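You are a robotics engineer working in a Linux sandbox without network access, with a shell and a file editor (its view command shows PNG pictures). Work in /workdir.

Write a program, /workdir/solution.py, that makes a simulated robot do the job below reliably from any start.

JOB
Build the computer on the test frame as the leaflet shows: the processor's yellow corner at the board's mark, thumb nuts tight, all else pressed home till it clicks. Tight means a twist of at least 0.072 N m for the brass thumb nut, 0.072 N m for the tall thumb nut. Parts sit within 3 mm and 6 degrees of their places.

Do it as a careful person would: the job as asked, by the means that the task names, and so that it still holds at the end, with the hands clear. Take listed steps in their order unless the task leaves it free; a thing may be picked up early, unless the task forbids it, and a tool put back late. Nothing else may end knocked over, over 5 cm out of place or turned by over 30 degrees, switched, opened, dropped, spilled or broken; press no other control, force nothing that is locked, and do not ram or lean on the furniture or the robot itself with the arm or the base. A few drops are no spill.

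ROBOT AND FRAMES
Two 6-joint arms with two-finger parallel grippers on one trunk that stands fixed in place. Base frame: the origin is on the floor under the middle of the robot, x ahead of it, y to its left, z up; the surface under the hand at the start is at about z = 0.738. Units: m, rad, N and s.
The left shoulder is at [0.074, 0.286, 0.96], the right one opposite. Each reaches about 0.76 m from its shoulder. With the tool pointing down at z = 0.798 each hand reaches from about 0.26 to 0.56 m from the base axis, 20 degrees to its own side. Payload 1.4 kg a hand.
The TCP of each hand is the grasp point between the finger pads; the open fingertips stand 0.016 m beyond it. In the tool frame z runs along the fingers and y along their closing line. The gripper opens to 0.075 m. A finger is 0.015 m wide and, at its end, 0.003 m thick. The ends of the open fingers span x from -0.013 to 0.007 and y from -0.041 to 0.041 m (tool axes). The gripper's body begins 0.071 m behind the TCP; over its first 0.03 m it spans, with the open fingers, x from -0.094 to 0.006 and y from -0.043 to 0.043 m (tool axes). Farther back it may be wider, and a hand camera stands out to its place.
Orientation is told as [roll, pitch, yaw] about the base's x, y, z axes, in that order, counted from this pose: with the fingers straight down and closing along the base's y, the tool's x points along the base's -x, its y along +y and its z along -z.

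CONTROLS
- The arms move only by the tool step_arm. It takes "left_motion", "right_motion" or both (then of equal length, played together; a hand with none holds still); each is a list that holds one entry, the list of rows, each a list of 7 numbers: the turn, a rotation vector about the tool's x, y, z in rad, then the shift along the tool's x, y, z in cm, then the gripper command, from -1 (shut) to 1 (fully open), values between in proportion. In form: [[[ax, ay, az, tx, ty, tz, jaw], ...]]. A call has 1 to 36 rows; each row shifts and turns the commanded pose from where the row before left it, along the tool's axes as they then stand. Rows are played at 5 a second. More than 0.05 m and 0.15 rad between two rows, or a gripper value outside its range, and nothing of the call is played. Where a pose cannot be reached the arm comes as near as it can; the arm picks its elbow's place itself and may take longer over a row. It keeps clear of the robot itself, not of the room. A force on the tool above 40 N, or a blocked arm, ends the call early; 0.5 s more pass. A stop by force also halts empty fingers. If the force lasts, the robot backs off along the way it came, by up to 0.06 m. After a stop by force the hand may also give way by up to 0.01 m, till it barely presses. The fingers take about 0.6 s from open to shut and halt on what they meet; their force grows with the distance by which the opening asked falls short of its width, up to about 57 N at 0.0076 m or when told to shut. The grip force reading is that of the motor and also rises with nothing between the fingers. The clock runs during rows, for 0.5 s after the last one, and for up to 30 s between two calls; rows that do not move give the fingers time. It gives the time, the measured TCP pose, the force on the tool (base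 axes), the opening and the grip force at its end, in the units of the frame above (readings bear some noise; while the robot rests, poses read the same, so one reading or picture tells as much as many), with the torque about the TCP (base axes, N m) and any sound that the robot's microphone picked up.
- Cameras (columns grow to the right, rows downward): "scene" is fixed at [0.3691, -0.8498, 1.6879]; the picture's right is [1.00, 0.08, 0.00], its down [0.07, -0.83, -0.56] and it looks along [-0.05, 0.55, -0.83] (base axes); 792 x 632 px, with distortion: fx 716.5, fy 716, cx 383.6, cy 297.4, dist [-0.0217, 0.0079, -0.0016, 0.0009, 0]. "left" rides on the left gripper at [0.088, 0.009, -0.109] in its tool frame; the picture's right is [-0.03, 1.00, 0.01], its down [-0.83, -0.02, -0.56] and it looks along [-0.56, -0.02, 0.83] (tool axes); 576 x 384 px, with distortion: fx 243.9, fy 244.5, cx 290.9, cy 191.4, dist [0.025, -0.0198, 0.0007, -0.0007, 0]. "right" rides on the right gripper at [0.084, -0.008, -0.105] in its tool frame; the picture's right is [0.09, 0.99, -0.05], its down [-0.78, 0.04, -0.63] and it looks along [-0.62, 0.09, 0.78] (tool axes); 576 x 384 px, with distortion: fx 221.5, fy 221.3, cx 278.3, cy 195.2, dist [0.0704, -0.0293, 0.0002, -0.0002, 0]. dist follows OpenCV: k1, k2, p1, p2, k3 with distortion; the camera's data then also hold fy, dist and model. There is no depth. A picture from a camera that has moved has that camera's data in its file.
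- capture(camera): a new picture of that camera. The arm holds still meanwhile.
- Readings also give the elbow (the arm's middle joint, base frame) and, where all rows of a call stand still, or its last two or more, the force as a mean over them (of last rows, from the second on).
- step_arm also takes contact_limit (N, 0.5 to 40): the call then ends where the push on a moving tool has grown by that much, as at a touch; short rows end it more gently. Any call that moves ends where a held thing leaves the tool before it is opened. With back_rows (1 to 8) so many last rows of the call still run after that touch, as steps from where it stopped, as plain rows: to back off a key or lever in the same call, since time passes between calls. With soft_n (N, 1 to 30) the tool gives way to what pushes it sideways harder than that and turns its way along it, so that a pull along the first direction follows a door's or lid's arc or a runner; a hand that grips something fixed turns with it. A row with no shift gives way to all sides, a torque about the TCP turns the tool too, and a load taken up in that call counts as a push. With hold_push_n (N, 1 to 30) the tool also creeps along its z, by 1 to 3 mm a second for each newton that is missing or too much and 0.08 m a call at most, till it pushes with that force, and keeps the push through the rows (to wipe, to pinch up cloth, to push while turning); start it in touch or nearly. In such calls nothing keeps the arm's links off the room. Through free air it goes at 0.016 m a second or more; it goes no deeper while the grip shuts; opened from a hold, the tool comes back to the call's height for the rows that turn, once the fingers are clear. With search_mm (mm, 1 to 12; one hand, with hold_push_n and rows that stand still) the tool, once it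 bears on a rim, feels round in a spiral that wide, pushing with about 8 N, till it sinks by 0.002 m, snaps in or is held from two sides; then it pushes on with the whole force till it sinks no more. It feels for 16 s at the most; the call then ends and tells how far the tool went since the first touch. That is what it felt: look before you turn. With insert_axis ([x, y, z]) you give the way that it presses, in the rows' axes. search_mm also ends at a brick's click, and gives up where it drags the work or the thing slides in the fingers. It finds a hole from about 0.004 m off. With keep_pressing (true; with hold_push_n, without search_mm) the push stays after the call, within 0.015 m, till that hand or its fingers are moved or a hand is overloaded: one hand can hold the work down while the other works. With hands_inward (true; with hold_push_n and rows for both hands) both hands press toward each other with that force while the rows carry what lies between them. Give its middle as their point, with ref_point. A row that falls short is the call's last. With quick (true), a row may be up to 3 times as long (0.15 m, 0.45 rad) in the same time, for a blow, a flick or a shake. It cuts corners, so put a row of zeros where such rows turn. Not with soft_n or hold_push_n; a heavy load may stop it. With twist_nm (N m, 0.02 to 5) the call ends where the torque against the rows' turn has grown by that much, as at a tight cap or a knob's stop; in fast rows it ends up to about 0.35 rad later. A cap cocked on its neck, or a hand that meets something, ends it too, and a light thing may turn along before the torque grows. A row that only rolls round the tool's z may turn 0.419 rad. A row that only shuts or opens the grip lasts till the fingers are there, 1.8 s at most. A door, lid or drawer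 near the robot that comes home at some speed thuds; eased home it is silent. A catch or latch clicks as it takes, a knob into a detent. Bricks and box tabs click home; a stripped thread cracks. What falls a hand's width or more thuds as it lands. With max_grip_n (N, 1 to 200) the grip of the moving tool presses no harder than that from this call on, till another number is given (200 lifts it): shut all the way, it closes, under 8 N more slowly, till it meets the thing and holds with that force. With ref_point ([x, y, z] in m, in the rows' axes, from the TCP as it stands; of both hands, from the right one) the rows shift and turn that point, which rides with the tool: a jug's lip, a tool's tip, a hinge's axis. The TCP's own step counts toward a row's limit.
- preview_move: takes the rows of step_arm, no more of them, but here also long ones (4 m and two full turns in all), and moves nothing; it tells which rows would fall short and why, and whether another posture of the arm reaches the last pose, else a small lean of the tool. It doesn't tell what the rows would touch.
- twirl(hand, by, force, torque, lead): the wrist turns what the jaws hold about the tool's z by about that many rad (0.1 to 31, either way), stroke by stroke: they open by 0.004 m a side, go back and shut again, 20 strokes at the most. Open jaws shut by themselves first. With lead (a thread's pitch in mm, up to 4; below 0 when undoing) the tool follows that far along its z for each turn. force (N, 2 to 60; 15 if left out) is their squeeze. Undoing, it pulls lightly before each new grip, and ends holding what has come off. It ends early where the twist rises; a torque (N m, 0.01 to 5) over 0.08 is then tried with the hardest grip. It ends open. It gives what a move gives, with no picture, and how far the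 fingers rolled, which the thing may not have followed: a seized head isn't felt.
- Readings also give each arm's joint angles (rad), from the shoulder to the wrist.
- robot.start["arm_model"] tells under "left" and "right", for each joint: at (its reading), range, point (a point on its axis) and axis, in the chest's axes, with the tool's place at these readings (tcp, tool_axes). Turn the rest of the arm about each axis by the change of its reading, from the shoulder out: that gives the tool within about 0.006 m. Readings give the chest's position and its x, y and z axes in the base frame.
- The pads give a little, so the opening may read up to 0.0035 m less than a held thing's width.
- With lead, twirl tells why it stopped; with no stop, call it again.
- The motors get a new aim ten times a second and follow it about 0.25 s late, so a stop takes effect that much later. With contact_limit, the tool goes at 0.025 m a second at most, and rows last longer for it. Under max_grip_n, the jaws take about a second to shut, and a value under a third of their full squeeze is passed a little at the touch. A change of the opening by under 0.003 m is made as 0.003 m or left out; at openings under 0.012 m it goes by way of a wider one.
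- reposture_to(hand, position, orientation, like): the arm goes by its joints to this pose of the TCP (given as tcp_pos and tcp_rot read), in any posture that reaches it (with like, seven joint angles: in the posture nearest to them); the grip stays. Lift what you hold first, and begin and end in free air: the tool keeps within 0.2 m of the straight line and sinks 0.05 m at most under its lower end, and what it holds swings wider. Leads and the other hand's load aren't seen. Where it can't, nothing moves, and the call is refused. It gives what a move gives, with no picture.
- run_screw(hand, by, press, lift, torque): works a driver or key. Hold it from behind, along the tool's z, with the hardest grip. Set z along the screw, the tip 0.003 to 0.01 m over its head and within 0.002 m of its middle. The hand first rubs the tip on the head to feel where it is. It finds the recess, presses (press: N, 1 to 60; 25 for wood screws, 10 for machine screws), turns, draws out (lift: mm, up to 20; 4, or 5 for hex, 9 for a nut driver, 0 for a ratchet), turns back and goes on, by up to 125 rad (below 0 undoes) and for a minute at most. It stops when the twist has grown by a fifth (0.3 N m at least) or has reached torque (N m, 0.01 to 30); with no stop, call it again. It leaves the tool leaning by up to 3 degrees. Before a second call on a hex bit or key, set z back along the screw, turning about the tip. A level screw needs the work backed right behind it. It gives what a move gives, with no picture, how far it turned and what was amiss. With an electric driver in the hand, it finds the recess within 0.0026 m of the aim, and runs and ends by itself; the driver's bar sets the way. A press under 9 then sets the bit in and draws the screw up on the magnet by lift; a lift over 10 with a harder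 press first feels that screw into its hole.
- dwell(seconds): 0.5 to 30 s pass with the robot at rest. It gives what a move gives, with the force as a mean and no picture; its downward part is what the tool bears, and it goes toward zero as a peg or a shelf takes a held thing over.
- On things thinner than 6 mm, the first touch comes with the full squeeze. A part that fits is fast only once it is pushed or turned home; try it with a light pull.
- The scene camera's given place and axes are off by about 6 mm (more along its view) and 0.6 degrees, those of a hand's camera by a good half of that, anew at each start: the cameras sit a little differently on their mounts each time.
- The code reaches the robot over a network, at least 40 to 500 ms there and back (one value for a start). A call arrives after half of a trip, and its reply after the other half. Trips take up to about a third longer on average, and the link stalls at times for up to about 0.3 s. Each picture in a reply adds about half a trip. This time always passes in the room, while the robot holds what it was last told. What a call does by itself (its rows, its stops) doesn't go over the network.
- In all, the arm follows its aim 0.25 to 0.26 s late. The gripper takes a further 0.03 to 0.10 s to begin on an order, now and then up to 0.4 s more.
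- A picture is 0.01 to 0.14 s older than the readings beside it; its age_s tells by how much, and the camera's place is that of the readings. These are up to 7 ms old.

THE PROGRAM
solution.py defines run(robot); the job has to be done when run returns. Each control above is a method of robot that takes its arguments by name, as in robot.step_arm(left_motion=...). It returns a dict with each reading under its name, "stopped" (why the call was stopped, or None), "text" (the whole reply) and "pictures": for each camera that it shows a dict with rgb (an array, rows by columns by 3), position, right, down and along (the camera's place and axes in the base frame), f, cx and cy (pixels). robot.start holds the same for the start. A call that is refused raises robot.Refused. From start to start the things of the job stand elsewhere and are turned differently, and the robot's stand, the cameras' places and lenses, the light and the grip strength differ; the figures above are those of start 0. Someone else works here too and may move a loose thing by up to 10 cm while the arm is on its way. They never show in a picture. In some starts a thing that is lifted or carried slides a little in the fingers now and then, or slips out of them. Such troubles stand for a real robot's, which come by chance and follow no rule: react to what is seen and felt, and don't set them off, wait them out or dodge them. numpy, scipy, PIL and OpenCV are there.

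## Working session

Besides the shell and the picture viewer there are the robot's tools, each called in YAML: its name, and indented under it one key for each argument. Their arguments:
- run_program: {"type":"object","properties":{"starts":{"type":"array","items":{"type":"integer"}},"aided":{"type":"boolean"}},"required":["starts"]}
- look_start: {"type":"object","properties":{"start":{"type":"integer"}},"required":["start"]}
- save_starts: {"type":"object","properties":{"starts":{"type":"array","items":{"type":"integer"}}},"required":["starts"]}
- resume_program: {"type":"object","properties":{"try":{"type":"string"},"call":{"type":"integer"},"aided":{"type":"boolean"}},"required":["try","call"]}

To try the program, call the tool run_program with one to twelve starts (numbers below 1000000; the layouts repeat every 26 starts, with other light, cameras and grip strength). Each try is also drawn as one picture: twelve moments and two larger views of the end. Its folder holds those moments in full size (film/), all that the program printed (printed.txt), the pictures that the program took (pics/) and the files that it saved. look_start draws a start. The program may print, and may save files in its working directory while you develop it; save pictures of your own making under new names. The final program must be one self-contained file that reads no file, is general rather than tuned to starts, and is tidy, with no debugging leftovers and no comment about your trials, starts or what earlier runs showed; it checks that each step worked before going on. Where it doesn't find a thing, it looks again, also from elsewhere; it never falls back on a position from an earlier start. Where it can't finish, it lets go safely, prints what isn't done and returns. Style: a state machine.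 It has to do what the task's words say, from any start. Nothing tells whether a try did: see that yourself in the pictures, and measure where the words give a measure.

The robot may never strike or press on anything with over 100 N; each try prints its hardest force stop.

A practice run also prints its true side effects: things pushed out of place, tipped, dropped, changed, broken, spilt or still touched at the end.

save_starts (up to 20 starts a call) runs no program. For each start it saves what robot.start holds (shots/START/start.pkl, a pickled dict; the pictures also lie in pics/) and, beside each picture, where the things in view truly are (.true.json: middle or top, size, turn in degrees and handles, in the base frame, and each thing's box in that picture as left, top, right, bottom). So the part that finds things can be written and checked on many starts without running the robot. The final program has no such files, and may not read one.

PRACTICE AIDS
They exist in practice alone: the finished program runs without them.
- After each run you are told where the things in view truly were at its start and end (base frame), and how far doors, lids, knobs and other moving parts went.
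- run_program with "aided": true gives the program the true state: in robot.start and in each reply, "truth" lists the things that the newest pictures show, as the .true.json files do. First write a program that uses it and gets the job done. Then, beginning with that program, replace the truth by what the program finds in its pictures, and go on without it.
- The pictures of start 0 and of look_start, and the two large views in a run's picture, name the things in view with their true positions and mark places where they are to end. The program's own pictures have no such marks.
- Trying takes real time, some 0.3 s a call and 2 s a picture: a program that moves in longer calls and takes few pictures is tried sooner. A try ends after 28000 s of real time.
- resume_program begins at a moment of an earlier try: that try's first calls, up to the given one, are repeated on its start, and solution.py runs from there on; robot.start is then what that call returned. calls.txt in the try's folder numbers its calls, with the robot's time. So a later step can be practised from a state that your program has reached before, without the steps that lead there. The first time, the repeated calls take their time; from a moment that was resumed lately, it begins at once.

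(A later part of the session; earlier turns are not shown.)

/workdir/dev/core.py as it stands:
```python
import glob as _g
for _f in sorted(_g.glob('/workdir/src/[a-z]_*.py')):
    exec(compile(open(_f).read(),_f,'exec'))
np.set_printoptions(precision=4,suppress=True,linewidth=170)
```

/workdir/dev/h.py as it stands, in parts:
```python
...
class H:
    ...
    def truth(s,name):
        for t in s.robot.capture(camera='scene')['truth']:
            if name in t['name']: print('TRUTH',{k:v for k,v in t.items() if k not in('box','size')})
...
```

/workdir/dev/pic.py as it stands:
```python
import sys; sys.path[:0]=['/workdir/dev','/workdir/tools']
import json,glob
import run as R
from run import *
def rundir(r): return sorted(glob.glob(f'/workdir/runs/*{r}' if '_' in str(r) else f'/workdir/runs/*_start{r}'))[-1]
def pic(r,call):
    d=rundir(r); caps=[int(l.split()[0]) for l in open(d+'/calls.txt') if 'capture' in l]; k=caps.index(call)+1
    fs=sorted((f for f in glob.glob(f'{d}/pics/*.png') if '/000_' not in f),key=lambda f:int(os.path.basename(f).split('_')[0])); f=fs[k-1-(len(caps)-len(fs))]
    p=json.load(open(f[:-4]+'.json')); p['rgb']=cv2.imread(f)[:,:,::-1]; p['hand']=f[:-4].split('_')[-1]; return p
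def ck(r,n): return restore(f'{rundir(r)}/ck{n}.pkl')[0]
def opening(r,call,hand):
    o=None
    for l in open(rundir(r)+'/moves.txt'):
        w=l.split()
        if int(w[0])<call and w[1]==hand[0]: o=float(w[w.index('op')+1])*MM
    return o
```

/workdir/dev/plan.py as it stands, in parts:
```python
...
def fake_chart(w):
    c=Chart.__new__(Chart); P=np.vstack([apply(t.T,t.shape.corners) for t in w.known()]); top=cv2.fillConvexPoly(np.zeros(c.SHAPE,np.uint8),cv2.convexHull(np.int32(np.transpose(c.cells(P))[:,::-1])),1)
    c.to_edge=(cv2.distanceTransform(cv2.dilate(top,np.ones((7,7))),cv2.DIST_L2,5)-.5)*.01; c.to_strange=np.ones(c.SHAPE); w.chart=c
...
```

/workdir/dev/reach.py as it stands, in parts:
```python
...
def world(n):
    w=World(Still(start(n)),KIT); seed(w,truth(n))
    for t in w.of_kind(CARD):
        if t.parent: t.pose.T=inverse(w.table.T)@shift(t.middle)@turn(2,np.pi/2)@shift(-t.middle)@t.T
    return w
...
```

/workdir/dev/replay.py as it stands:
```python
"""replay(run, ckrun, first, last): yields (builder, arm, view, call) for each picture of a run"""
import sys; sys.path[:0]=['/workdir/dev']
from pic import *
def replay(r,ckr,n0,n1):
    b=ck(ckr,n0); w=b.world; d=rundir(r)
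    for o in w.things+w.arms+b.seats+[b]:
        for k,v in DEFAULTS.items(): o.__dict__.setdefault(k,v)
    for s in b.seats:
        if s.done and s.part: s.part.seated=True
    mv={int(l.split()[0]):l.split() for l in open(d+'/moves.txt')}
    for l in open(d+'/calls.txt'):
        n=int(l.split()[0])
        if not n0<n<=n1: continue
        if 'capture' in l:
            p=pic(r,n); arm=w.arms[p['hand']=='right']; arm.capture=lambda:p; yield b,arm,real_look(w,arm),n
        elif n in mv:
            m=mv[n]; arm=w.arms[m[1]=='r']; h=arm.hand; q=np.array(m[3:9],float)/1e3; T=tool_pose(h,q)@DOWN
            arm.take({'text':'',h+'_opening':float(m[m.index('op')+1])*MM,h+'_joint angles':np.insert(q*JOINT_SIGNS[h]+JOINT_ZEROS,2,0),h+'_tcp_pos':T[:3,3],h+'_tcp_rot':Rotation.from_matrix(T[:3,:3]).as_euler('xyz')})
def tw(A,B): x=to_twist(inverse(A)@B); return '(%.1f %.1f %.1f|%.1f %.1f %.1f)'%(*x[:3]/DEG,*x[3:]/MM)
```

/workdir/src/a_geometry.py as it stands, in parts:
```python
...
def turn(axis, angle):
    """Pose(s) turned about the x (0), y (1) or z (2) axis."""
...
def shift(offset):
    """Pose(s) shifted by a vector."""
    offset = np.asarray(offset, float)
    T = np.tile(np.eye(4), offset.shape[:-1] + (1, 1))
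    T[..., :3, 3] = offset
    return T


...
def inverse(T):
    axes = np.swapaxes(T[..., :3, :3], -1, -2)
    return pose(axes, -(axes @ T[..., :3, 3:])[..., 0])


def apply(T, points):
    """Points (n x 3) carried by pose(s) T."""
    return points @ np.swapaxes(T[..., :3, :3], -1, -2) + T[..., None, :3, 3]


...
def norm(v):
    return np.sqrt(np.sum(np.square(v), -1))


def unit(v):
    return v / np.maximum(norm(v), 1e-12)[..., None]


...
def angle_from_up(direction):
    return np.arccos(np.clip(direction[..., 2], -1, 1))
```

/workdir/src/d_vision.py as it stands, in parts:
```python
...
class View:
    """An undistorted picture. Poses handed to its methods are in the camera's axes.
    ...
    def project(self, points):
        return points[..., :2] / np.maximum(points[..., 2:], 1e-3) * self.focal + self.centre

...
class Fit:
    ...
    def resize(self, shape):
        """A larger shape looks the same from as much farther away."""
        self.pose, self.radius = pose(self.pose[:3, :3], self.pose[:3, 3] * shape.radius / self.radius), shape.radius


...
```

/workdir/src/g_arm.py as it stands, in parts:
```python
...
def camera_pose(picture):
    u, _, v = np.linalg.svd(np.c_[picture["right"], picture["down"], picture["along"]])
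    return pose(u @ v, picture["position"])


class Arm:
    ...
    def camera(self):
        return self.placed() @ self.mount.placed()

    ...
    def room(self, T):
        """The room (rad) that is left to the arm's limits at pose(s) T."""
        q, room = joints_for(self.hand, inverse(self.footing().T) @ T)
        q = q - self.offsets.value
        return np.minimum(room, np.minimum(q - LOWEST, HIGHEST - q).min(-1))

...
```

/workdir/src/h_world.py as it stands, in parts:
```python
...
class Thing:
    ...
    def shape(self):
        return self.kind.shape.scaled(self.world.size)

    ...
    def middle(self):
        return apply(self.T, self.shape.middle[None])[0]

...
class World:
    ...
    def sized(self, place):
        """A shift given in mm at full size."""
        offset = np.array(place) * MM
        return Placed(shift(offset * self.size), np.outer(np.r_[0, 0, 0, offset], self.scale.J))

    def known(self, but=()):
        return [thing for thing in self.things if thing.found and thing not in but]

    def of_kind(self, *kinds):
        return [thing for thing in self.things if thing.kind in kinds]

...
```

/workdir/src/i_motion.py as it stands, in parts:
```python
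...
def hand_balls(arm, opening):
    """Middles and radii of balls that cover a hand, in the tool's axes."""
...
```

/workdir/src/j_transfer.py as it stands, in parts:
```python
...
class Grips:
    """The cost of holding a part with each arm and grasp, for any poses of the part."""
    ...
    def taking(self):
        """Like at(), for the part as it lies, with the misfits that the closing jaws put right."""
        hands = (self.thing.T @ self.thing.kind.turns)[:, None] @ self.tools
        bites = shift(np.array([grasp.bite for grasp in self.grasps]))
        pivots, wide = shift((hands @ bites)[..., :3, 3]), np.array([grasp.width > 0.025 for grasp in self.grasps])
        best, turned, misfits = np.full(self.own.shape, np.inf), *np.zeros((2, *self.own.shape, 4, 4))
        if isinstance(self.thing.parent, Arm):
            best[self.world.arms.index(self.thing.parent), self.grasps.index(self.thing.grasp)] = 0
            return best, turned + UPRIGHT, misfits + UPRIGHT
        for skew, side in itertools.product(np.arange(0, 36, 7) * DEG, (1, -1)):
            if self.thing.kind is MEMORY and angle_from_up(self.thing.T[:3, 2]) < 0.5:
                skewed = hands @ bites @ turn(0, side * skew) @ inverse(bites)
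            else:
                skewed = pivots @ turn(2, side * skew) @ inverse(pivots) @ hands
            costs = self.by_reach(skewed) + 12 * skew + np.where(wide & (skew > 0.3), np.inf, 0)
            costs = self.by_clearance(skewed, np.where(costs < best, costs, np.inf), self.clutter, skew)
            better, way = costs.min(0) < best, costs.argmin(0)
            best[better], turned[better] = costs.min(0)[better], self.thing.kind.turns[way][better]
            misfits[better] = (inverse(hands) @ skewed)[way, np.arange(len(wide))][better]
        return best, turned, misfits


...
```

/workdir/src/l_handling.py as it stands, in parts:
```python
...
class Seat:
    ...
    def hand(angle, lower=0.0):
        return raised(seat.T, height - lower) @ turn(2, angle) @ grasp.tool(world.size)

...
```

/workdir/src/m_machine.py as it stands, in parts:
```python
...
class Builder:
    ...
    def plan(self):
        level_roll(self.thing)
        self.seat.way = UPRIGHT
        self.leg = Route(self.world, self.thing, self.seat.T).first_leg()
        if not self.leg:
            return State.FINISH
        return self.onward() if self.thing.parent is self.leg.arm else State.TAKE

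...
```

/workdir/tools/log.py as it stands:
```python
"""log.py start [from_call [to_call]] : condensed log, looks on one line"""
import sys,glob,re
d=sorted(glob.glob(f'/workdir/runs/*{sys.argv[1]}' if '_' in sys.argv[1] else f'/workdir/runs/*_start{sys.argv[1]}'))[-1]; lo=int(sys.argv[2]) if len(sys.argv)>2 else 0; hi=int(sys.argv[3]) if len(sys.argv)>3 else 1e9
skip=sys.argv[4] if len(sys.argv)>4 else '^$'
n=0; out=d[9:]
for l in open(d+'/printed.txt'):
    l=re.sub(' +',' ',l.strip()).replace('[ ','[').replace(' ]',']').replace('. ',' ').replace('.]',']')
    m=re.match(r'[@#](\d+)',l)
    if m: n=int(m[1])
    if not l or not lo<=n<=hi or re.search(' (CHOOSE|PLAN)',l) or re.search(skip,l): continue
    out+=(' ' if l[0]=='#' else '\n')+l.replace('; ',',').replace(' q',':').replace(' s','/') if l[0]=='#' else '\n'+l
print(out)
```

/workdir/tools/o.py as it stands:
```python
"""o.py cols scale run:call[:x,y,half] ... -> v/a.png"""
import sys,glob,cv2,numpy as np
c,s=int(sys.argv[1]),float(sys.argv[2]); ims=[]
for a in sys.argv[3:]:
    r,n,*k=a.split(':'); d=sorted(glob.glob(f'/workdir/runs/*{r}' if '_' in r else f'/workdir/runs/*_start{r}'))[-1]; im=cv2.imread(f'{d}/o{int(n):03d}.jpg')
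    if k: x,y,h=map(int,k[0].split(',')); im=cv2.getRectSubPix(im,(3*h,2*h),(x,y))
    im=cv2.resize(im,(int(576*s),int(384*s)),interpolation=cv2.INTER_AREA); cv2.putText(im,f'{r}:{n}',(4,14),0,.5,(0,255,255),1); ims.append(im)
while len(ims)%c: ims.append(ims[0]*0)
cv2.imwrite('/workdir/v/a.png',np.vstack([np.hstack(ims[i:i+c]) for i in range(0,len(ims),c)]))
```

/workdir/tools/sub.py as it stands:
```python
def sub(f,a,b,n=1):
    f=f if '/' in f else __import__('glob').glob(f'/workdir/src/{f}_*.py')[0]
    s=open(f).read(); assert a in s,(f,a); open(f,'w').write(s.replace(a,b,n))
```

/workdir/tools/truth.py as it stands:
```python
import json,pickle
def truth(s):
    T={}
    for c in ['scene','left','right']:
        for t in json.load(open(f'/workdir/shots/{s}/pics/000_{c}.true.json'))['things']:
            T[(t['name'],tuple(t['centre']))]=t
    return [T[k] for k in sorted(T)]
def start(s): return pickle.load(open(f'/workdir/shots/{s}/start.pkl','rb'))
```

```bash
cd /workdir && cat dev/plan.py | cut -c1-220; cat tools/sub.py; cat dev/mock.py | cut -c1-200 | head -40
```

```text
import sys; sys.path[:0]=['/workdir/dev']
from reach import *
SEATS=[(BOARD,(0,0,0))]+[(BRASS_NUT,(*s,1.6)) for s in STUDS]+[(PROCESSOR,(-5,12,4.5)),(STORAGE,(68.5,16,2)),(SINK,(-5,12,8.9))]+[(TALL_NUT,(*s,15.4)) for s in POSTS]+[(FAN,(-5,12,39.2)),(GUARD,(-5,12,48.2)),(MEMORY,(0,-
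def fake_chart(w):
    c=Chart.__new__(Chart); P=np.vstack([apply(t.T,t.shape.corners) for t in w.known()]); top=cv2.fillConvexPoly(np.zeros(c.SHAPE,np.uint8),cv2.convexHull(np.int32(np.transpose(c.cells(P))[:,::-1])),1)
    c.to_edge=(cv2.distanceTransform(cv2.dilate(top,np.ones((7,7))),cv2.DIST_L2,5)-.5)*.01; c.to_strange=np.ones(c.SHAPE); w.chart=c
if __name__=='__main__':
  for n in map(int,sys.argv[1:]):
    w=world(n); fake_chart(w); F=w.of_kind(FRAME)[0]; done=[]; o=[]; t0=time.time()
    for kind,p in SEATS:
        goal=F.T@w.sized(np.add(p,(0,0,25.2))).T; c=[t for t in w.of_kind(kind) if t.parent and t not in done]
        if not c: continue
        t=min(c,key=lambda t:norm(t.middle-(goal[:3,3] if kind is not MEMORY else 0))); leg=Route(w,t,goal).first_leg(); o.append(kind.name[:3]+' '+(t.note if leg else 'NONE' +('(take)' if not np.isfinite(Grips(w,t).taki
        if leg and float(t.note.split()[0])<5: o.pop()
        t.attach(w.table,w.belief.certain(goal)); done.append(t)
    print(n,'%.0fs'%(time.time()-t0),'studs',[int(100*min(norm((F.T@w.sized((*s,0)).T)[:2,3]-SHOULDER[h][:2]) for h in SHOULDER)) for s in STUDS],'; '.join(o),flush=True)
def sub(f,a,b,n=1):
    f=f if '/' in f else __import__('glob').glob(f'/workdir/src/{f}_*.py')[0]
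    s=open(f).read(); assert a in s,(f,a); open(f,'w').write(s.replace(a,b,n))
"""kinematic stand-in for the robot: catches Python errors before a real try"""
import sys; sys.path[:0]=['/workdir/dev','/workdir/tools','/workdir']
import run as R
from run import *
from truth import truth,start
from plan import fake_chart
class Mock:
    class Refused(Exception): pass
    def __init__(s,n):
        s.start=dict(start(n)); s.start['truth']=truth(n); s.r=dict(s.start); s.r['text']=''; s.r['stopped']=None
        s.T={h:pose(Rotation.from_euler('xyz',s.r[h+'_tcp_rot']).as_matrix(),s.r[h+'_tcp_pos'])@DOWN for h in SHOULDER}; s.w=None
    def reply(s,h):
        q,room=joints_for(h,s.T[h])
        if s.w: a=s.w.arms[h=='right']; q=q-a.effort/STIFFNESS; q=np.clip(a.q,q-a.band(q),q+a.band(q))
        s.r[h+'_joint angles']=np.insert(q*JOINT_SIGNS[h]+JOINT_ZEROS,2,0); T=tool_pose(h,q)@DOWN; s.r[h+'_tcp_pos']=T[:3,3]; s.r[h+'_tcp_rot']=Rotation.from_matrix(T[:3,:3]).as_euler('xyz'); return d
    def step_arm(s,**k):
        h='left' if 'left_motion' in k else 'right'
        for r in k[h+'_motion'][0]:
            assert norm(np.array(r[:3]))<(.45 if k.get('quick') else .15) and norm(np.array(r[3:6]))<5; s.T[h]=s.T[h]@from_twist(np.r_[r[:3],np.array(r[3:6])/100]); s.r['clock']+=.2
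        s.r['clock']+=.8; s.r[h+'_opening']=(r[6]+1)/2*.075 or .012; return s.reply(h)
    def reposture_to(s,hand,position,orientation,like): s.T[hand]=pose(Rotation.from_euler('xyz',orientation).as_matrix(),position)@DOWN; return s.reply(hand)
    def capture(s,camera): return dict(pictures=s.start['pictures'],truth=[])
if __name__=='__main__':
    import shutil; shutil.rmtree('/tmp/mock',True); os.makedirs('/tmp/mock'); os.chdir('/tmp/mock'); m=Mock(int(sys.argv[1]))
    def discover(w,views,things,*a,**k):
        for t in things:
            if not t.parent and t.hint is not None: t.parent=w.table; t.weight=1
        if m.w: return
        m.w=w; seed(w,m.start['truth'])
        for t in w.of_kind(CARD):
            if t.parent: t.pose.T=inverse(w.table.T)@shift(t.middle)@turn(2,np.pi/2)@shift(-t.middle)@t.T
        for t in w.things:
            t.evidence[1:]=-999
            if not t.parent and t.kind is STICK: t.attach(w.table,w.belief.certain(shift((.36,.5,w.level))))
    class C(Chart):
        def __init__(s,w,views): fake_chart(w); s.__dict__=w.chart.__dict__; s.__class__=w.chart.__class__
    core.discover=discover; core.Chart.__init__=lambda s,w,v:(fake_chart(w),s.__dict__.update(w.chart.__dict__))[1]; World.see_fingers=lambda *a:None
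    core.inspect=core.logged=core.sits=core.clicked=lambda *a:True; World.track=lambda *a,**k:True; core.holding=lambda *a:True
    real=core.height_above; core.height_above=lambda t,T:min(real(t,T),.001)
    if len(sys.argv)<3: core.trace=lambda *a:None
```

```bash
cd /workdir && grep -n "def seed" -A22 dev/h.py dev/reach.py | cut -d- -f3- | cut -c1-200; cat > /tmp/t3.py <<'E'
import sys; sys.path[:0]=['/workdir/dev']
from plan import *
for n in range(26):
    w=world(n); fake_chart(w); o=[]
    for t in sorted((t for t in w.of_kind(MEMORY) if t.parent),key=lambda t:norm(t.middle-SHOULDER['right'])):
        d=(t.middle-SHOULDER['right'])[:2]; ang=np.arccos(abs(unit(d)@t.T[:2,0]))/DEG
        g=Grips(w,t); c=g.at(t.T)[0]
        o.append('r%.0f a%.0f c%.1f'%(norm(d)*1e3,ang,c.min())); t.parent=None
    print(n,' | '.join(o))
E
python /tmp/t3.py | paste - - 
```

```text
dev/h.py:8:def seed(w,TT):
    f=[t for t in TT if t['name']=='test frame'][0]; w.scale.value[0]=f['size'][0]/.21; w.table.T=shift((0,0,f['foot_top_z'][0]))
    P=w.belief.P; P[w.scale.rows,w.scale.rows]=.004**2; P[w.table.rows,w.table.rows]*=.01
    for t in TT:
        th=next((x for x in w.things if x.kind.name in t['name'] and not x.parent),None)
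        if th is None: continue
        R=turn(2,t['yaw']*DEG)@(ON_X_FACES[0] if t['tilt']>45 else np.eye(4))
        if th.kind is CARD: R=turn(2,t['yaw']*DEG)@ON_X_FACES[0]
        T=shift(np.array(t['centre'])-R[:3,:3]@th.shape.middle)@R; T[2,3]+=t['foot_top_z'][0]-apply(T,th.shape.corners)[:,2].min()
        th.attach(w.table,w.table.placed()@(inverse(w.table.T)@T)); k=4 if th.kind is CARD else .05 if th.shape.radius>.1 else .5
        th.pose.loosen(th.play(shift(th.middle),(k,k,1),(.7,.7,.3)))
class H:
    def __init__(s,robot):
        s.robot=robot; s.w=World(robot,KIT); s.L,s.R=s.w.arms; seed(s.w,robot.start['truth']); s.n=0
    def t(s,kind,i=0): return s.w.of_kind(kind)[i]
    def see(s,arm,things=None,tag='',show=(),quiet=False):
        if arm is None: return
        v=s.w.look(arm); out=[]
        for t in (s.w.known() if things is None else things):
            r=s.w.track(v,t)
            if r is not None: f,sur,miss=s.w.last; out.append(f'{t.kind.name[:6]} {"ok" if r else "NO"} q{f.quality:.2f} s{sur:.0f}'+(f' {(miss*1e3).round(1)}' if things else ''))
        s.n+=1
        if not quiet: print(f'  see#{s.n}',tag,arm.hand,'; '.join(out))
0 r536 a84 cinf | r567 a84 cinf	1 r591 a54 c1.7 | r616 a56 c3.4
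2 r411 a24 c0.0 | r425 a28 c0.0	3 r518 a71 c0.5 | r549 a72 c2.0
4 r546 a70 c1.8 | r575 a71 cinf	5 r367 a88 c0.0 | r398 a89 c0.0
6 r473 a67 c0.0 | r502 a68 c0.1	7 r595 a88 cinf | r626 a88 cinf
8 r576 a75 cinf | r607 a76 cinf	9 r520 a64 c0.4 | r549 a65 c1.1
10 r710 a66 c1.9 | r738 a67 c5.0	11 r461 a72 c0.0 | r492 a73 c0.0
12 r646 a87 cinf | r677 a87 cinf	13 r560 a66 c1.8 | r589 a67 cinf
14 r542 a60 c0.8 | r571 a68 c2.6	15 r597 a63 c3.3 | r627 a64 cinf
16 r538 a77 c2.1 | r569 a78 cinf	17 r446 a56 c0.0 | r474 a58 c0.0
18 r583 a75 cinf | r615 a76 cinf	19 r516 a62 c0.3 | r545 a64 c0.7
20 r618 a64 cinf | r646 a65 cinf	21 r538 a76 c2.1 | r569 a77 cinf
22 r587 a89 cinf | r616 a89 cinf	23 r501 a69 c0.0 | r551 a58 c0.8
24 r529 a66 c0.4 | r557 a67 c1.7	25 r532 a69 c0.3 | r586 a72 c0.8
```

```bash
cd /workdir && cat > /tmp/t4.py <<'E'
import sys; sys.path[:0]=['/workdir/dev']
from replay import *
rows=[]
for r,n0 in (('045_start6',50),('045_start11',51),('045_start16',50)):
    b=ck(r,n0); w=b.world; st=w.of_kind(STICK)[0]; d=rundir(r)
    caps=[int(l.split()[0]) for l in open(d+'/calls.txt') if 'capture' in l and int(l.split()[0])<=n0][-3:]
    mv=[l.split() for l in open(d+'/moves.txt')]; ims=[]
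    for n in caps:
        p=pic(r,n); arm=w.arms[p['hand']=='right']; m=[m for m in mv if int(m[0])<n and m[1]==arm.hand[0]][-1]; arm.q=np.array(m[3:9],float)/1e3
        v=View(p,1,None); c=v.project(apply(inverse(arm.camera().T),st.T[None,:3,3]))[0]
        im=cv2.getRectSubPix(v.rgb[:,:,::-1].clip(0,255).astype(np.uint8),(120,84),tuple(map(float,c))); ims.append(cv2.resize(im,None,fx=3.2,fy=3.2,interpolation=cv2.INTER_CUBIC))
    rows.append(np.hstack(ims))
cv2.imwrite('/workdir/v/a.png',np.vstack(rows))
E
python /tmp/t4.py
```

```text
(no output)
```

View /workdir/v/a.png

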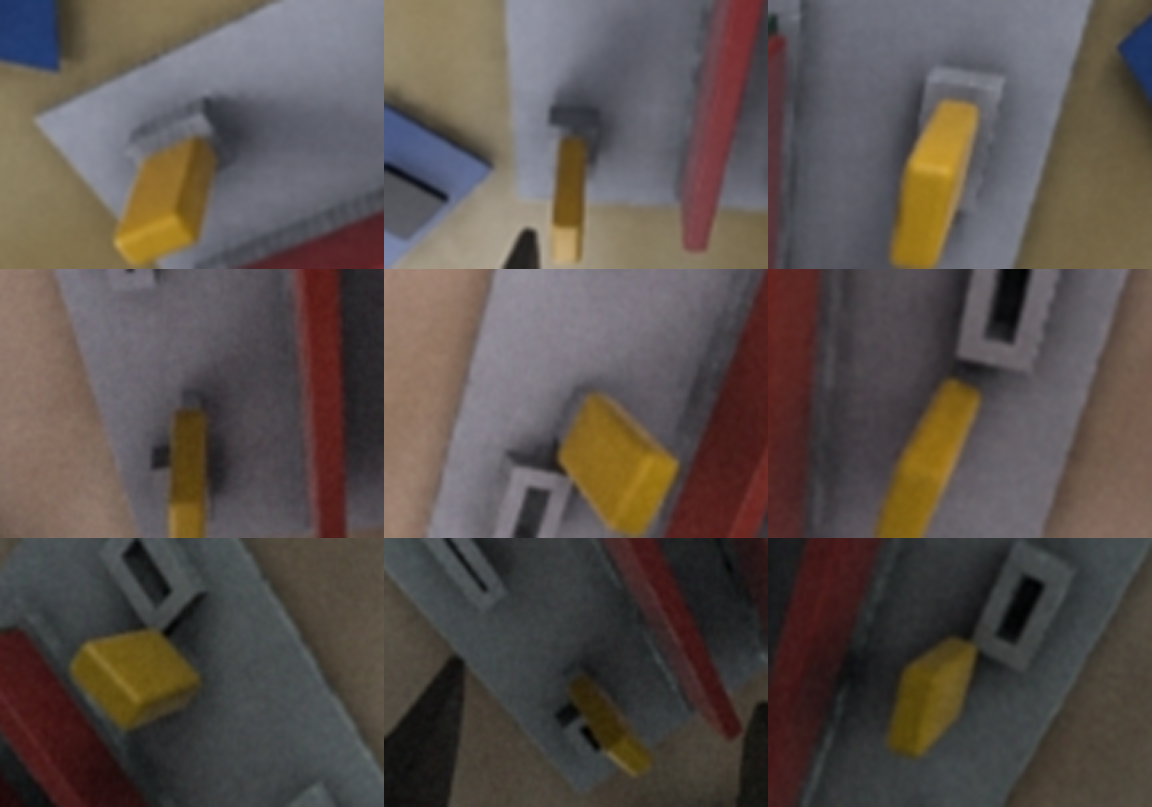

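```bash
cd /workdir && cat > /tmp/t5.py <<'E'
import sys; sys.path[:0]=['/workdir/dev','/workdir/tools']
from h import *
from truth import truth,start
ns=sorted(map(int,os.listdir('shots'))); print(ns); ims=[]
for n in ns:
    T=truth(n); m=[t for t in T if 'memory' in t['name']]; z=[t for t in T if t['name']=='test frame'][0]['foot_top_z'][0]
    odd=[(t['name'][:3],round(t['tilt']),round((t['foot_top_z'][0]-z)*1e3)) for t in T if ('memory' in t['name'] and (t['tilt']>4 or abs(t['foot_top_z'][0]-z-.003)>.002)) or ('card' in t['name'] and t['tilt']<60)]
    if odd: print(n,odd,end='; ')
    if m and n<52:
        p=start(n)['pictures']['scene']; v=View(p,1,None); c=v.project(apply(inverse(camera_pose(p)),np.mean([t['centre'] for t in m],0)[None]))[0]
        im=cv2.resize(cv2.getRectSubPix(v.rgb[:,:,::-1].clip(0,255).astype(np.uint8),(120,120),(float(c[0])-15,float(c[1])+3)),None,fx=1.6,fy=1.6,interpolation=cv2.INTER_CUBIC); cv2.putText(im,str(n),(3,14),0,.5,(255,0,0),2); ims.append(im)
ims=ims[:40]
while len(ims)%8: ims.append(ims[0]*0)
cv2.imwrite('/workdir/v/a.png',np.vstack([np.hstack(ims[i:i+8]) for i in range(0,len(ims),8)]))
E
python /tmp/t5.py
```

```text
[0, 1, 2, 3, 4, 5, 6, 7, 8, 9, 10, 11, 12, 13, 14, 15, 16, 17, 18, 19, 20, 21, 22, 23, 24, 25, 26, 27, 52]
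14 [('mem', 5, 4)]; 
```

View /workdir/v/a.png

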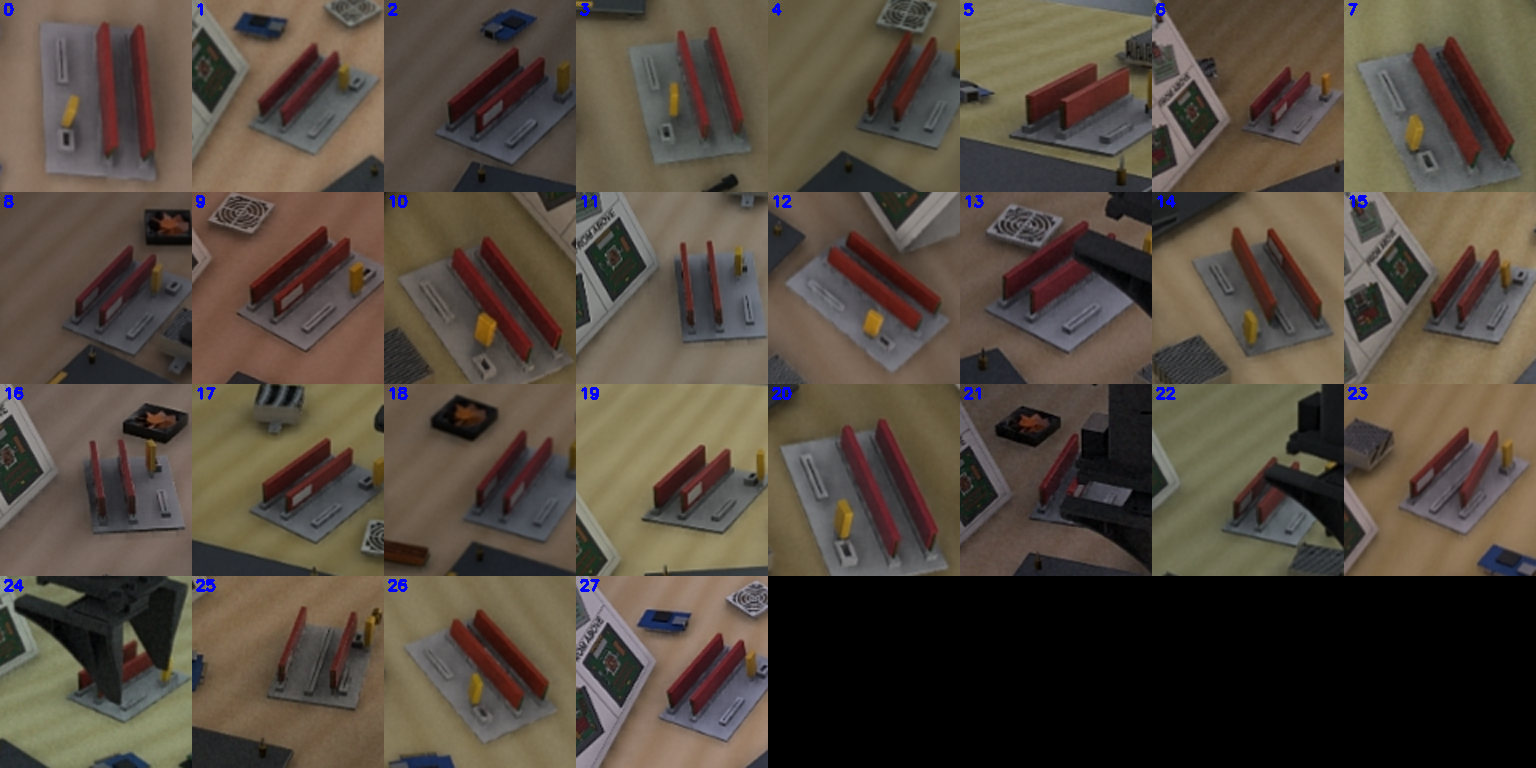

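```bash
cd /workdir && python - <<'E'
import sys; sys.path[:0]=['tools']
from sub import sub
sub('j','''            if self.thing.kind is MEMORY and angle_from_up(self.thing.T[:3, 2]) < 0.5:
                skewed = hands @ bites @ turn(0, side * skew) @ inverse(bites)
            else:
                skewed = pivots @ turn(2, side * skew) @ inverse(pivots) @ hands
''','''            skewed = pivots @ turn(2, side * skew) @ inverse(pivots) @ hands
''')
sub('j','''np.arange(0, 36, 7) * DEG, (1, -1))''','''np.arange(0, 36 if self.thing.parent is self.world.table else 1, 7) * DEG, (1, -1))''')
s=open('dev/plan.py').read()
s=s.replace("if not c: continue","if not c or kind is MEMORY: continue")
open('dev/plan.py','w').write(s)
E
(python dev/plan.py $(seq 0 12) > /tmp/p1.txt 2>&1 & python dev/plan.py $(seq 13 25) > /tmp/p2.txt 2>&1; wait); cat /tmp/p1.txt /tmp/p2.txt | sed -E 's/\[[-0-9]+,[-0-9]+,[-0-9]+\]//g' | cut -c1-260
```

```text
0 15s studs [54, 42, 33, 46] bra 6.4 L90_R55=; net 7.6 R-90=L-40=
1 16s studs [41, 54, 57, 43] bra 5.4 L-40=; bra 5.0 L90_L-45=; tal 5.0 L90_L-45=; net 5.1 R140=L-10=
2 18s studs [48, 45, 51, 60] mai NONE; bra 5.4 L-50=; bra 5.2 L-90_R55=; bra 8.7 L0_L55=; pro 5.9 L0_L30=; tal 5.9 L115_L55=; net 5.4 R-90=L30=
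3 19s studs [57, 43, 45, 55] mai 7.9 L40=; bra 5.2 L-90_R55=; hea 7.3 R55=; tal 6.3 R110_R55=; net 11.9 R70=L140=R50=
4 15s studs [54, 62, 70, 55] bra 5.2 R90_R55=; bra NONE; bra 5.2 L90_L55=; sto NONE; coo 7.3 R25_L45=; fan 5.1 R35_L45=; net 8.1 R130=L40=
5 21s studs [42, 31, 44, 50] mai 5.4 R40=~7; bra 6.2 R0_R-40=; bra 5.4 L-85_R55=; bra 8.0 L0_R-40=; net 6.7 R110=L60=
6 17s studs [43, 57, 45, 42] bra 5.0 R90_R-45=; tal 5.8 L110_L-45=; net 5.8 R120=L20=
7 18s studs [56, 41, 43, 57] bra 5.5 L90_L55=; bra 6.1 R55=~7; tal 5.2 L-40_L30=; tal 5.1 R-45_L10=; coo NONE(take); net NONE
8 13s studs [45, 47, 59, 57] mai 7.9 L0=; bra 7.3 L0_R55=; pro 5.9 R0_L30=; tal 5.3 R-45_L30=; net 6.1 R-110=L40=
9 8s studs [66, 51, 45, 58] bra 5.2 L90_L55=; net 12.7 R-120=L140=R60=
10 14s studs [41, 51, 43, 32] mai 8.1 L0=; bra 5.1 R95_L-40=; net 6.1 R120=L10=
11 13s studs [56, 43, 35, 48] bra 5.2 R90_R-45=; net 9.7 R-90=L140=R30=
12 13s studs [49, 48, 63, 57] mai 5.7 L50=; bra 5.0 L90_R-45=; bra 5.2 R90_R55=; bra 5.7 L110_R55=; tal 5.5 L90_L55=; tal NONE(take); net 5.8 R-90=L40=
13 21s studs [44, 41, 56, 56] mai 7.1 L40=; bra 6.1 R-90_L-45=; tal 5.3 R-90_L-45=; net 5.6 R-90=L20=
14 14s studs [41, 51, 61, 51] bra 5.0 R90_R-45=; bra 5.6 L-80_R55=; bra 5.2 R-90_L55=; net 5.6 R-90=L30=
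15 10s studs [54, 39, 39, 49] net 9.7 R-70=L140=R30=
16 8s studs [42, 44, 56, 54] mai 10.0 L20_L20=; net 6.3 R90=L30=
17 13s studs [47, 60, 56, 43] bra 5.8 L-90_R55=; bra 6.7 L55=~14; sto 5.8 R0_L40=; net 5.0 L-90=R30=
18 9s studs [34, 42, 55, 47] mai 5.4 L0=; sto 5.3 L40=~7; coo 8.0 R45=; net 5.3 R-70=L10=
19 13s studs [41, 47, 61, 53] mai 9.6 L10=; bra 6.0 L0_R55=; net 5.5 R-90=L20=
20 13s studs [43, 51, 63, 52] bra 5.0 L-90_L-45=; bra 5.8 R115_R55=; bra 6.0 L0_R55=; pro 6.0 R0_L30=; net NONE(take)
21 22s studs [33, 41, 53, 46] bra 5.6 L90_R60=; coo 5.2 R45=; net 6.9 R-50=L0=
22 16s studs [43, 48, 61, 55] mai 12.9 L-10=; bra 5.4 L100_L-40=; bra 5.7 R-80_L55=; tal 6.1 R115_R55=; coo 5.5 R0_L25=; net 5.8 R-90=L20=
23 10s studs [44, 56, 51, 37] bra 5.1 L105_L-45=; hea 6.8 R40=
24 17s studs [39, 38, 53, 51] mai 7.4 L40=; bra 5.0 R90_L-45=; tal 5.4 L90_L-45=; tal 5.4 L-90_L-45=; net 6.2 R-60=L10=
25 16s studs [45, 59, 57, 42] bra 5.1 R90_L-45=; tal 5.5 R-40_L30=; coo NONE(take); net 13.4 L130=R-140=L-10=~14
```

```bash
cd /workdir && cat > /tmp/t6.py <<'E'
import sys; sys.path[:0]=['/workdir/dev']
from plan import *
ims=[]
for n,kinds in ((2,[BOARD]),(4,[FRAME]),(7,[FAN,CARD]),(12,[TALL_NUT]),(20,[CARD]),(25,[FAN,CARD])):
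    w=world(n); im=np.full((430,620,3),255,np.uint8); px=lambda p:np.int32(np.c_[310-p[:,1]*440,410-p[:,0]*440])
    for t in w.known():
        for blk in t.shape.blocks: cv2.polylines(im,[cv2.convexHull(px(apply(t.T,np.array(list(itertools.product(*blk.T))))))],True,(0,0,255) if t.kind in kinds else (90,90,90))
        if t.kind in kinds:
            h=min(SHOULDER,key=lambda h:norm(t.middle-SHOULDER[h])); d=(t.middle-SHOULDER[h])[:2]; print(n,t.kind.name,h,'r%.0f'%(norm(d)*1e3),'radial in own axes',(np.r_[unit(d),0]@t.T[:3,:3]).round(2),'take %.1f'%Grips(w,t).taking()[0].min() if t.kind.grasps else '')
    for h in SHOULDER: cv2.circle(im,tuple(px(SHOULDER[h][None])[0].tolist()),int(.6*440),(0,160,0))
    cv2.putText(im,str(n),(5,20),0,.7,(0,0,0),2); ims.append(im[:340,40:580])
cv2.imwrite('/workdir/v/a.png',np.vstack([np.hstack(ims[:3]),np.hstack(ims[3:])]))
w=world(7); a=w.arms[1]
for name,R in (('radial',lambda l:turn(1,-l)),('side',lambda l:turn(1,-l)@turn(2,np.pi/2)),('side115',lambda l:turn(1,-l)@turn(2,2.0))):
    o=[]
    for l in range(30,81,10):
        H=R(l*DEG)@DOWN@shift((0,0,-.016)); rs=np.arange(.4,.8,.002); T=shift(SHOULDER['right']*(1,1,0)+np.outer(rs,(1,0,0))+(0,0,w.level+.006))@H; b=hand_balls(a,.02)
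        o.append('%d: r%.0f low%.0f'%(l,rs[a.room(T)>.03].max(initial=0)*1e3,(apply(H,b[:,:3])[:,2]-b[:,3])[b[:,2]<-.005].min()*1e3))
    print(name,'; '.join(o))
E
python /tmp/t6.py
```

```text
2 mainboard left r718 radial in own axes [-0.69  0.72  0.  ] take 11.5
4 test frame left r627 radial in own axes [1.   0.02 0.  ] 
7 network card right r540 radial in own axes [-0.   -0.91  0.42] take 1.7
7 cooling fan right r698 radial in own axes [ 0.91 -0.41  0.  ] take inf
12 tall thumb nut right r319 radial in own axes [-0.    0.49  0.87] take inf
12 tall thumb nut left r389 radial in own axes [-0.    0.18  0.98] take 0.6
20 network card right r711 radial in own axes [ 0.   -0.58 -0.82] take inf
25 network card left r620 radial in own axes [-0.    0.65  0.76] take 7.3
25 cooling fan right r711 radial in own axes [ 0.97 -0.24  0.  ] take inf
radial 30: r616 low16; 40: r658 low13; 50: r696 low-1; 60: r726 low-28; 70: r748 low-55; 80: r760 low-82
side 30: r654 low11; 40: r690 low7; 50: r720 low2; 60: r742 low-5; 70: r754 low-19; 80: r752 low-33
side115 30: r670 low7; 40: r704 low2; 50: r732 low-15; 60: r750 low-32; 70: r756 low-49; 80: r750 low-65
```

View /workdir/v/a.png

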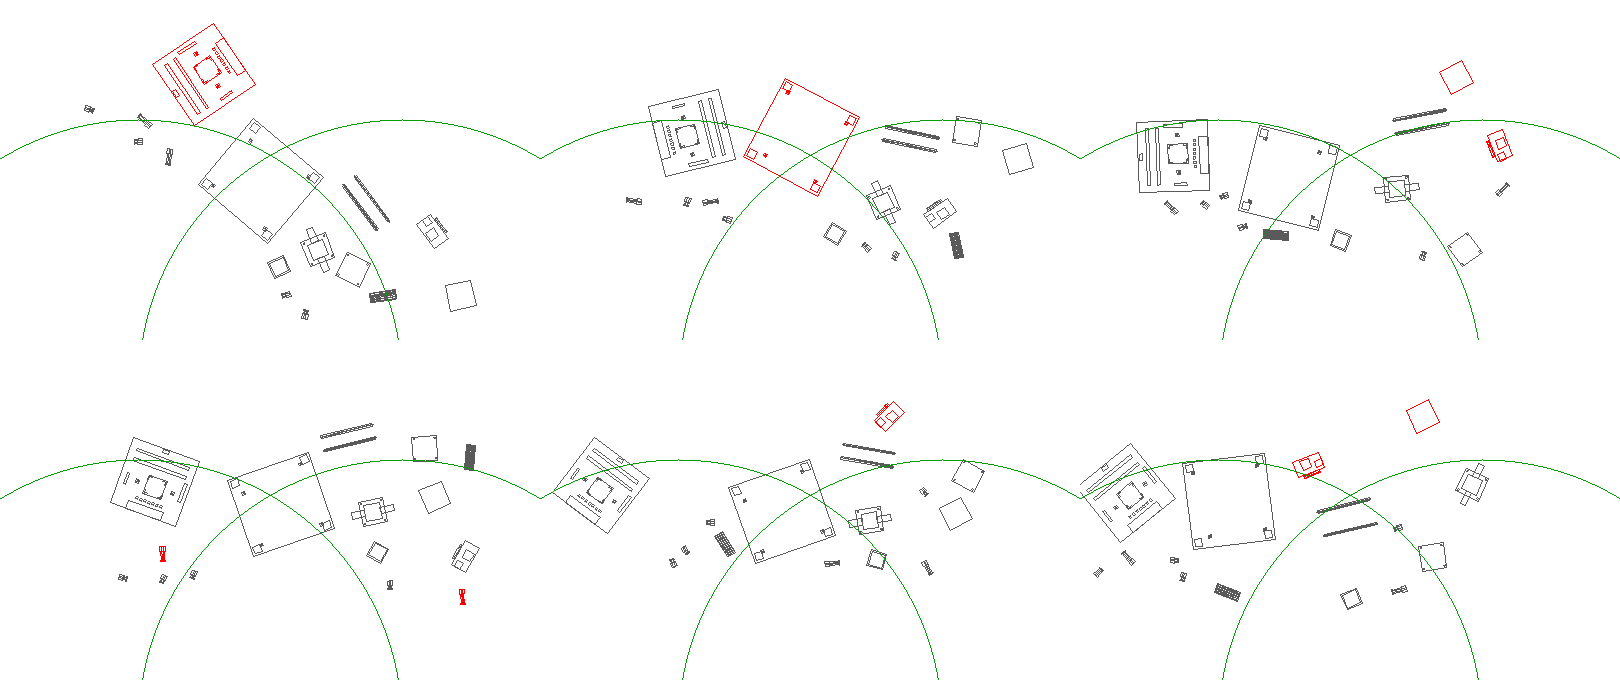

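```bash
cd /workdir && python tools/log.py 16 1493 1540 | cut -c1-230; python tools/o.py 3 0.9 16:$(ls runs/045_start16/o1[45][0-9][0-9].jpg | sed 's/.*\/o//;s/.jpg//' | awk '$1>1497' | head -1) 16:$(ls runs/045_start16/o15[0-9][0-9].jpg | sed 's/.*\/o//;s/.jpg//' | awk '$1>1523' | head -1) 16:1475; cat > /tmp/t7.py <<'E'
import sys; sys.path[:0]=['/workdir/dev']
from plan import *
w=world(12); fake_chart(w); t=min(w.of_kind(TALL_NUT),key=lambda t:t.middle[1]); print(t.T.round(3),w.level,apply(t.T,t.shape.corners)[:,2].min())
w=world(7); fake_chart(w); t=w.of_kind(CARD)[0]; F=w.of_kind(FRAME)[0]; G=F.T@w.sized((-73,2,27)).T; print(Grips(w,t).at(G)[0].min(1),[(norm((G[:3,3]-SHOULDER[h])[:2]).round(2),(unit((G[:3,3]-SHOULDER[h])*(1,1,0))@G[:3,:3]).round(2)) for h in SHOULDER])
E
python /tmp/t7.py
```

```text
runs/045_start16 #1493 r memor:73/15
@1493 t2705 real2626 INSERT memory module #1496 l mainb:73/5,memor:73/18 #1498 l mainb:69/13,memor:74/6 #1504 l mainb:72/7,memor:71/43
peck 0.0 0.0 [14.6 -14.9 5.4 -0.6 2.1 1.7]
press 9 [0.3 -0.4 0.4] [0.6, 0.1, 10.5]
press 15 [0 -0.8 1.1] [-7.7, -0.9, 16.8]
press 20 [0 -0.2 1.9] [-2.3, -0.4, 21.7]
press 24 [-0.2 -0.5 2.5] [-1.5, -1.0, 24.8]
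!! 1510 ['stopped in row 1 (left hand): the arm was blocked; the commanded pose is now the measured one']
insert: the left arm was stopped: stopped in row 1 (left hand): the arm was blocked; the commanded pose is now the measured one
@1510 t2730 real2661 RECOVER memory module #1517 r mainb:67/3 #1518 l memor:64/2
@1518 t2745 real2678 INSERT memory module #1521 l mainb:64/2,memor:75/5 #1523 l mainb:68/2,memor:74/2 #1526 l mainb:72/9,memor:68/2
peck 0.0 0.0 [6.8 5.7 -4.6 -1.4 0.5 1]
press 9 [-0 -0.3 0.4] [1.6, 0.2, 7.9]
press 15 [0 0.2 -2.1] [1.7, -0.3, 16.0]
press 20 [-0 0.4 -1.6] [-0.6, 0.0, 20.5]
press 24 [-0.1 0.5 -0.9] [-1.7, -0.9, 26.0]
press 27 [-1.9 -2.8 5.4] [1.6, 0.1, 0.8]
press 30 [-2.2 -2.9 5.6] [3.7, -0.7, -0.2]
press 33 [-2.3 -2.9 5.4] [2.0, 1.5, 4.4] #1538 l mainb:64/3,memor:82/11
!! 1539 ['left hand out of reach, approached as far as the arm can: row 1 (row 1: joint 4 at its end (1 is at the shoulder); short by 0.008 m and 0.035 rad)']
insert: the left arm was stopped: out of reach
@1539 t2776 real2723 RECOVER memory module
[[-0.     0.07   0.998  0.331]
 [-0.    -0.998  0.07  -0.438]
 [ 1.     0.     0.     0.752]
 [ 0.     0.     0.     1.   ]] 0.75 0.746
[1.6815    inf] [(np.float64(0.56), array([-1.  ,  0.08,  0.  ])), (np.float64(0.68), array([-0.61, -0.79,  0.  ]))]
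```

View /workdir/v/a.png

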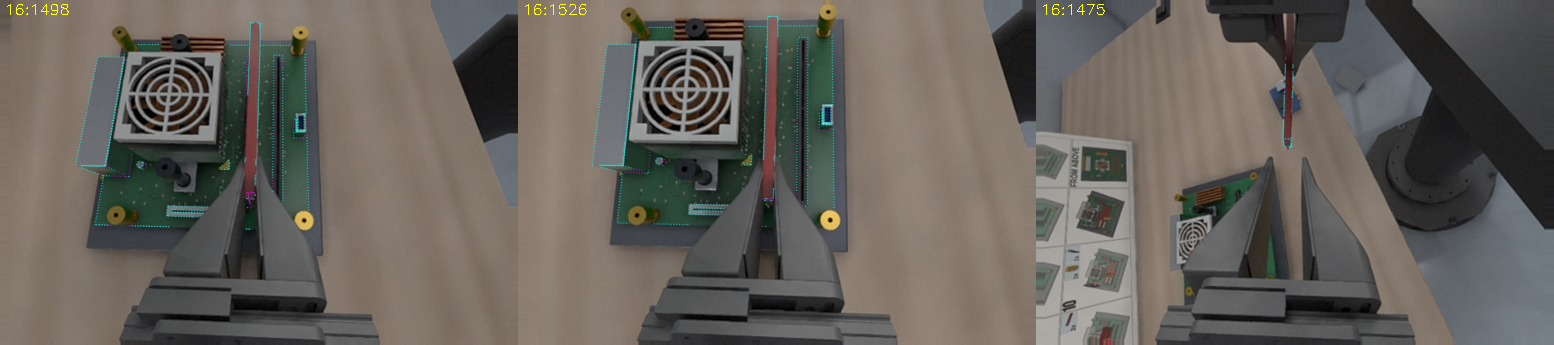

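```bash
cd /workdir && grep -E '^(150[7-9]|1510|153[1-6]) ' runs/045_start16/moves.txt | sed 's/| bias[^|]*//'; echo; awk '$1>1365 && $1<1432' runs/045_start16/moves.txt | awk '$NF>20' | sed 's/| bias[^|]*//'; grep -l "blocked" runs/*/printed.txt | tr '\n' ' '; cat runs/03[0-3]*/moves.txt | awk '$NF>27' | sed 's/| bias[^|]*//' | awk '{a=$13<0?-$13:$13; b=$14<0?-$14:$14; print a+b, $0}' | sort -n | tail -4
```

```text
1507 l q -49 1179 -419 -478 -825 1250 | lag 3 80 39 -109 291 4 | op 5.7 F -7.7 -0.9 16.8
1508 l q -46 1177 -415 -480 -817 1249 | lag -1 106 46 -134 390 3 | op 5.7 F -2.3 -0.4 21.7
1509 l q -47 1176 -414 -480 -812 1250 | lag 2 124 56 -156 470 2 | op 5.7 F -1.5 -1.0 24.8
1510 l q -45 1173 -412 -457 -871 1250 | lag -1 140 60 -195 594 1 | op 5.7 F 2.4 -0.4 0.1
1531 l q -65 1126 -372 -517 -733 1292 | lag -1 111 41 -102 375 1 | op 5.7 F -0.6 0.0 20.5
1532 l q -65 1124 -368 -520 -728 1290 | lag -1 131 48 -118 454 1 | op 5.7 F -1.7 -0.9 26.0
1533 l q -66 1123 -361 -521 -723 1292 | lag 1 145 48 -131 509 0 | op 5.7 F 2.3 -1.6 25.7
1534 l q -67 1123 -368 -506 -761 1290 | lag 0 145 55 -148 548 2 | op 5.7 F 1.6 0.1 0.8
1535 l q -68 1122 -367 -506 -754 1288 | lag 1 147 61 -147 602 2 | op 5.7 F 3.7 -0.7 -0.2
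1536 l q -70 1117 -356 -517 -747 1295 | lag 2 170 57 -149 657 -5 | op 5.7 F 2.0 1.5 4.4

1384 r q 663 993 -490 -1073 339 555 | lag 0 153 75 176 -78 6 | op 54.6 F -0.2 -0.5 20.8
1385 r q 663 997 -498 -1068 339 555 | lag 2 151 83 169 -79 6 | op 54.6 F -2.9 -1.6 20.5
1386 r q 663 1002 -496 -1068 342 553 | lag 2 175 100 206 -96 8 | op 54.9 F -2.3 -2.4 23.4
1387 r q 664 1003 -498 -1068 342 553 | lag 2 175 105 201 -96 8 | op 54.9 F 1.6 -0.8 24.1
1426 r q 640 929 -388 -1153 405 564 | lag 3 166 94 242 -109 9 | op 54.3 F -1.5 -1.2 21.7
1427 r q 643 930 -389 -1154 405 564 | lag 2 168 99 235 -109 9 | op 54.3 F -0.3 -0.5 22.1
runs/031_start16/printed.txt runs/045_start16/printed.txt 351 537 r q 752 993 -418 -891 157 412 | lag -26 230 121 91 -150 9 | op 6.0 F -2.5 3.9 36.1
354 533 r q 751 984 -433 -869 157 414 | lag -26 228 126 91 -150 8 | op 6.2 F -0.1 5.4 36.6
365 424 r q 761 1062 -571 -1068 -9 264 | lag -9 235 130 281 28 -31 | op 55.1 F -3.3 -2.5 31.8
366 425 r q 761 1062 -571 -1070 -9 264 | lag -8 236 130 282 27 -31 | op 55.1 F -3.0 -2.4 32.7
```

```bash
cd /workdir && cat > /tmp/t8.py <<'E'
import sys; sys.path[:0]=['/workdir/dev','/workdir/tools']
from h import *
from truth import truth,start
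ims=[]
for n in range(28):
    T=truth(n); z=[t for t in T if t['name']=='test frame'][0]['foot_top_z'][0]
    for t in T:
        dz=(t['foot_top_z'][0]-z)*1e3; nm=t['name']
        if 'memory' in nm or 'leaflet' in nm: continue
        if (abs(dz-(10.7 if 'proc' in nm else 0))>2.1) or (min(t['tilt'],abs(t['tilt']-90))>3 and 'card' not in nm):
            print(n,nm,round(dz),round(t['tilt']),end='; ')
            p=start(n)['pictures']['scene']; v=View(p,1,None); c=v.project(apply(inverse(camera_pose(p)),np.array([t['centre']])))[0]
            im=cv2.resize(cv2.getRectSubPix(v.rgb[:,:,::-1].clip(0,255).astype(np.uint8),(70,70),tuple(map(float,c))),None,fx=2.6,fy=2.6,interpolation=cv2.INTER_CUBIC); cv2.putText(im,str(n),(3,14),0,.5,(255,0,0),2); ims.append(im)
ims=ims[:16]
while len(ims)%8: ims.append(ims[0]*0)
cv2.imwrite('/workdir/v/a.png',np.vstack([np.hstack(ims[i:i+8]) for i in range(0,len(ims),8)]))
E
python /tmp/t8.py
```

```text
0 network card -3 90; 1 network card -3 90; 2 network card -3 90; 3 network card -3 90; 4 network card -3 90; 5 network card -3 90; 6 network card -3 90; 7 network card -3 90; 8 network card -3 90; 9 network card -3 90; 10 network card -3 90; 11 network card -3 90; 12 network card -3 90; 12 tall thumb nut -4 80; 13 network card -3 90; 15 network card -3 90; 16 network card -3 90; 18 network card -3 90; 19 network card -3 90; 20 network card -3 90; 21 network card -3 90; 22 network card -3 90; 23 network card -3 90; 24 network card -3 90; 25 network card -3 90; 26 network card -3 90; 27 network card -3 90; 
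```

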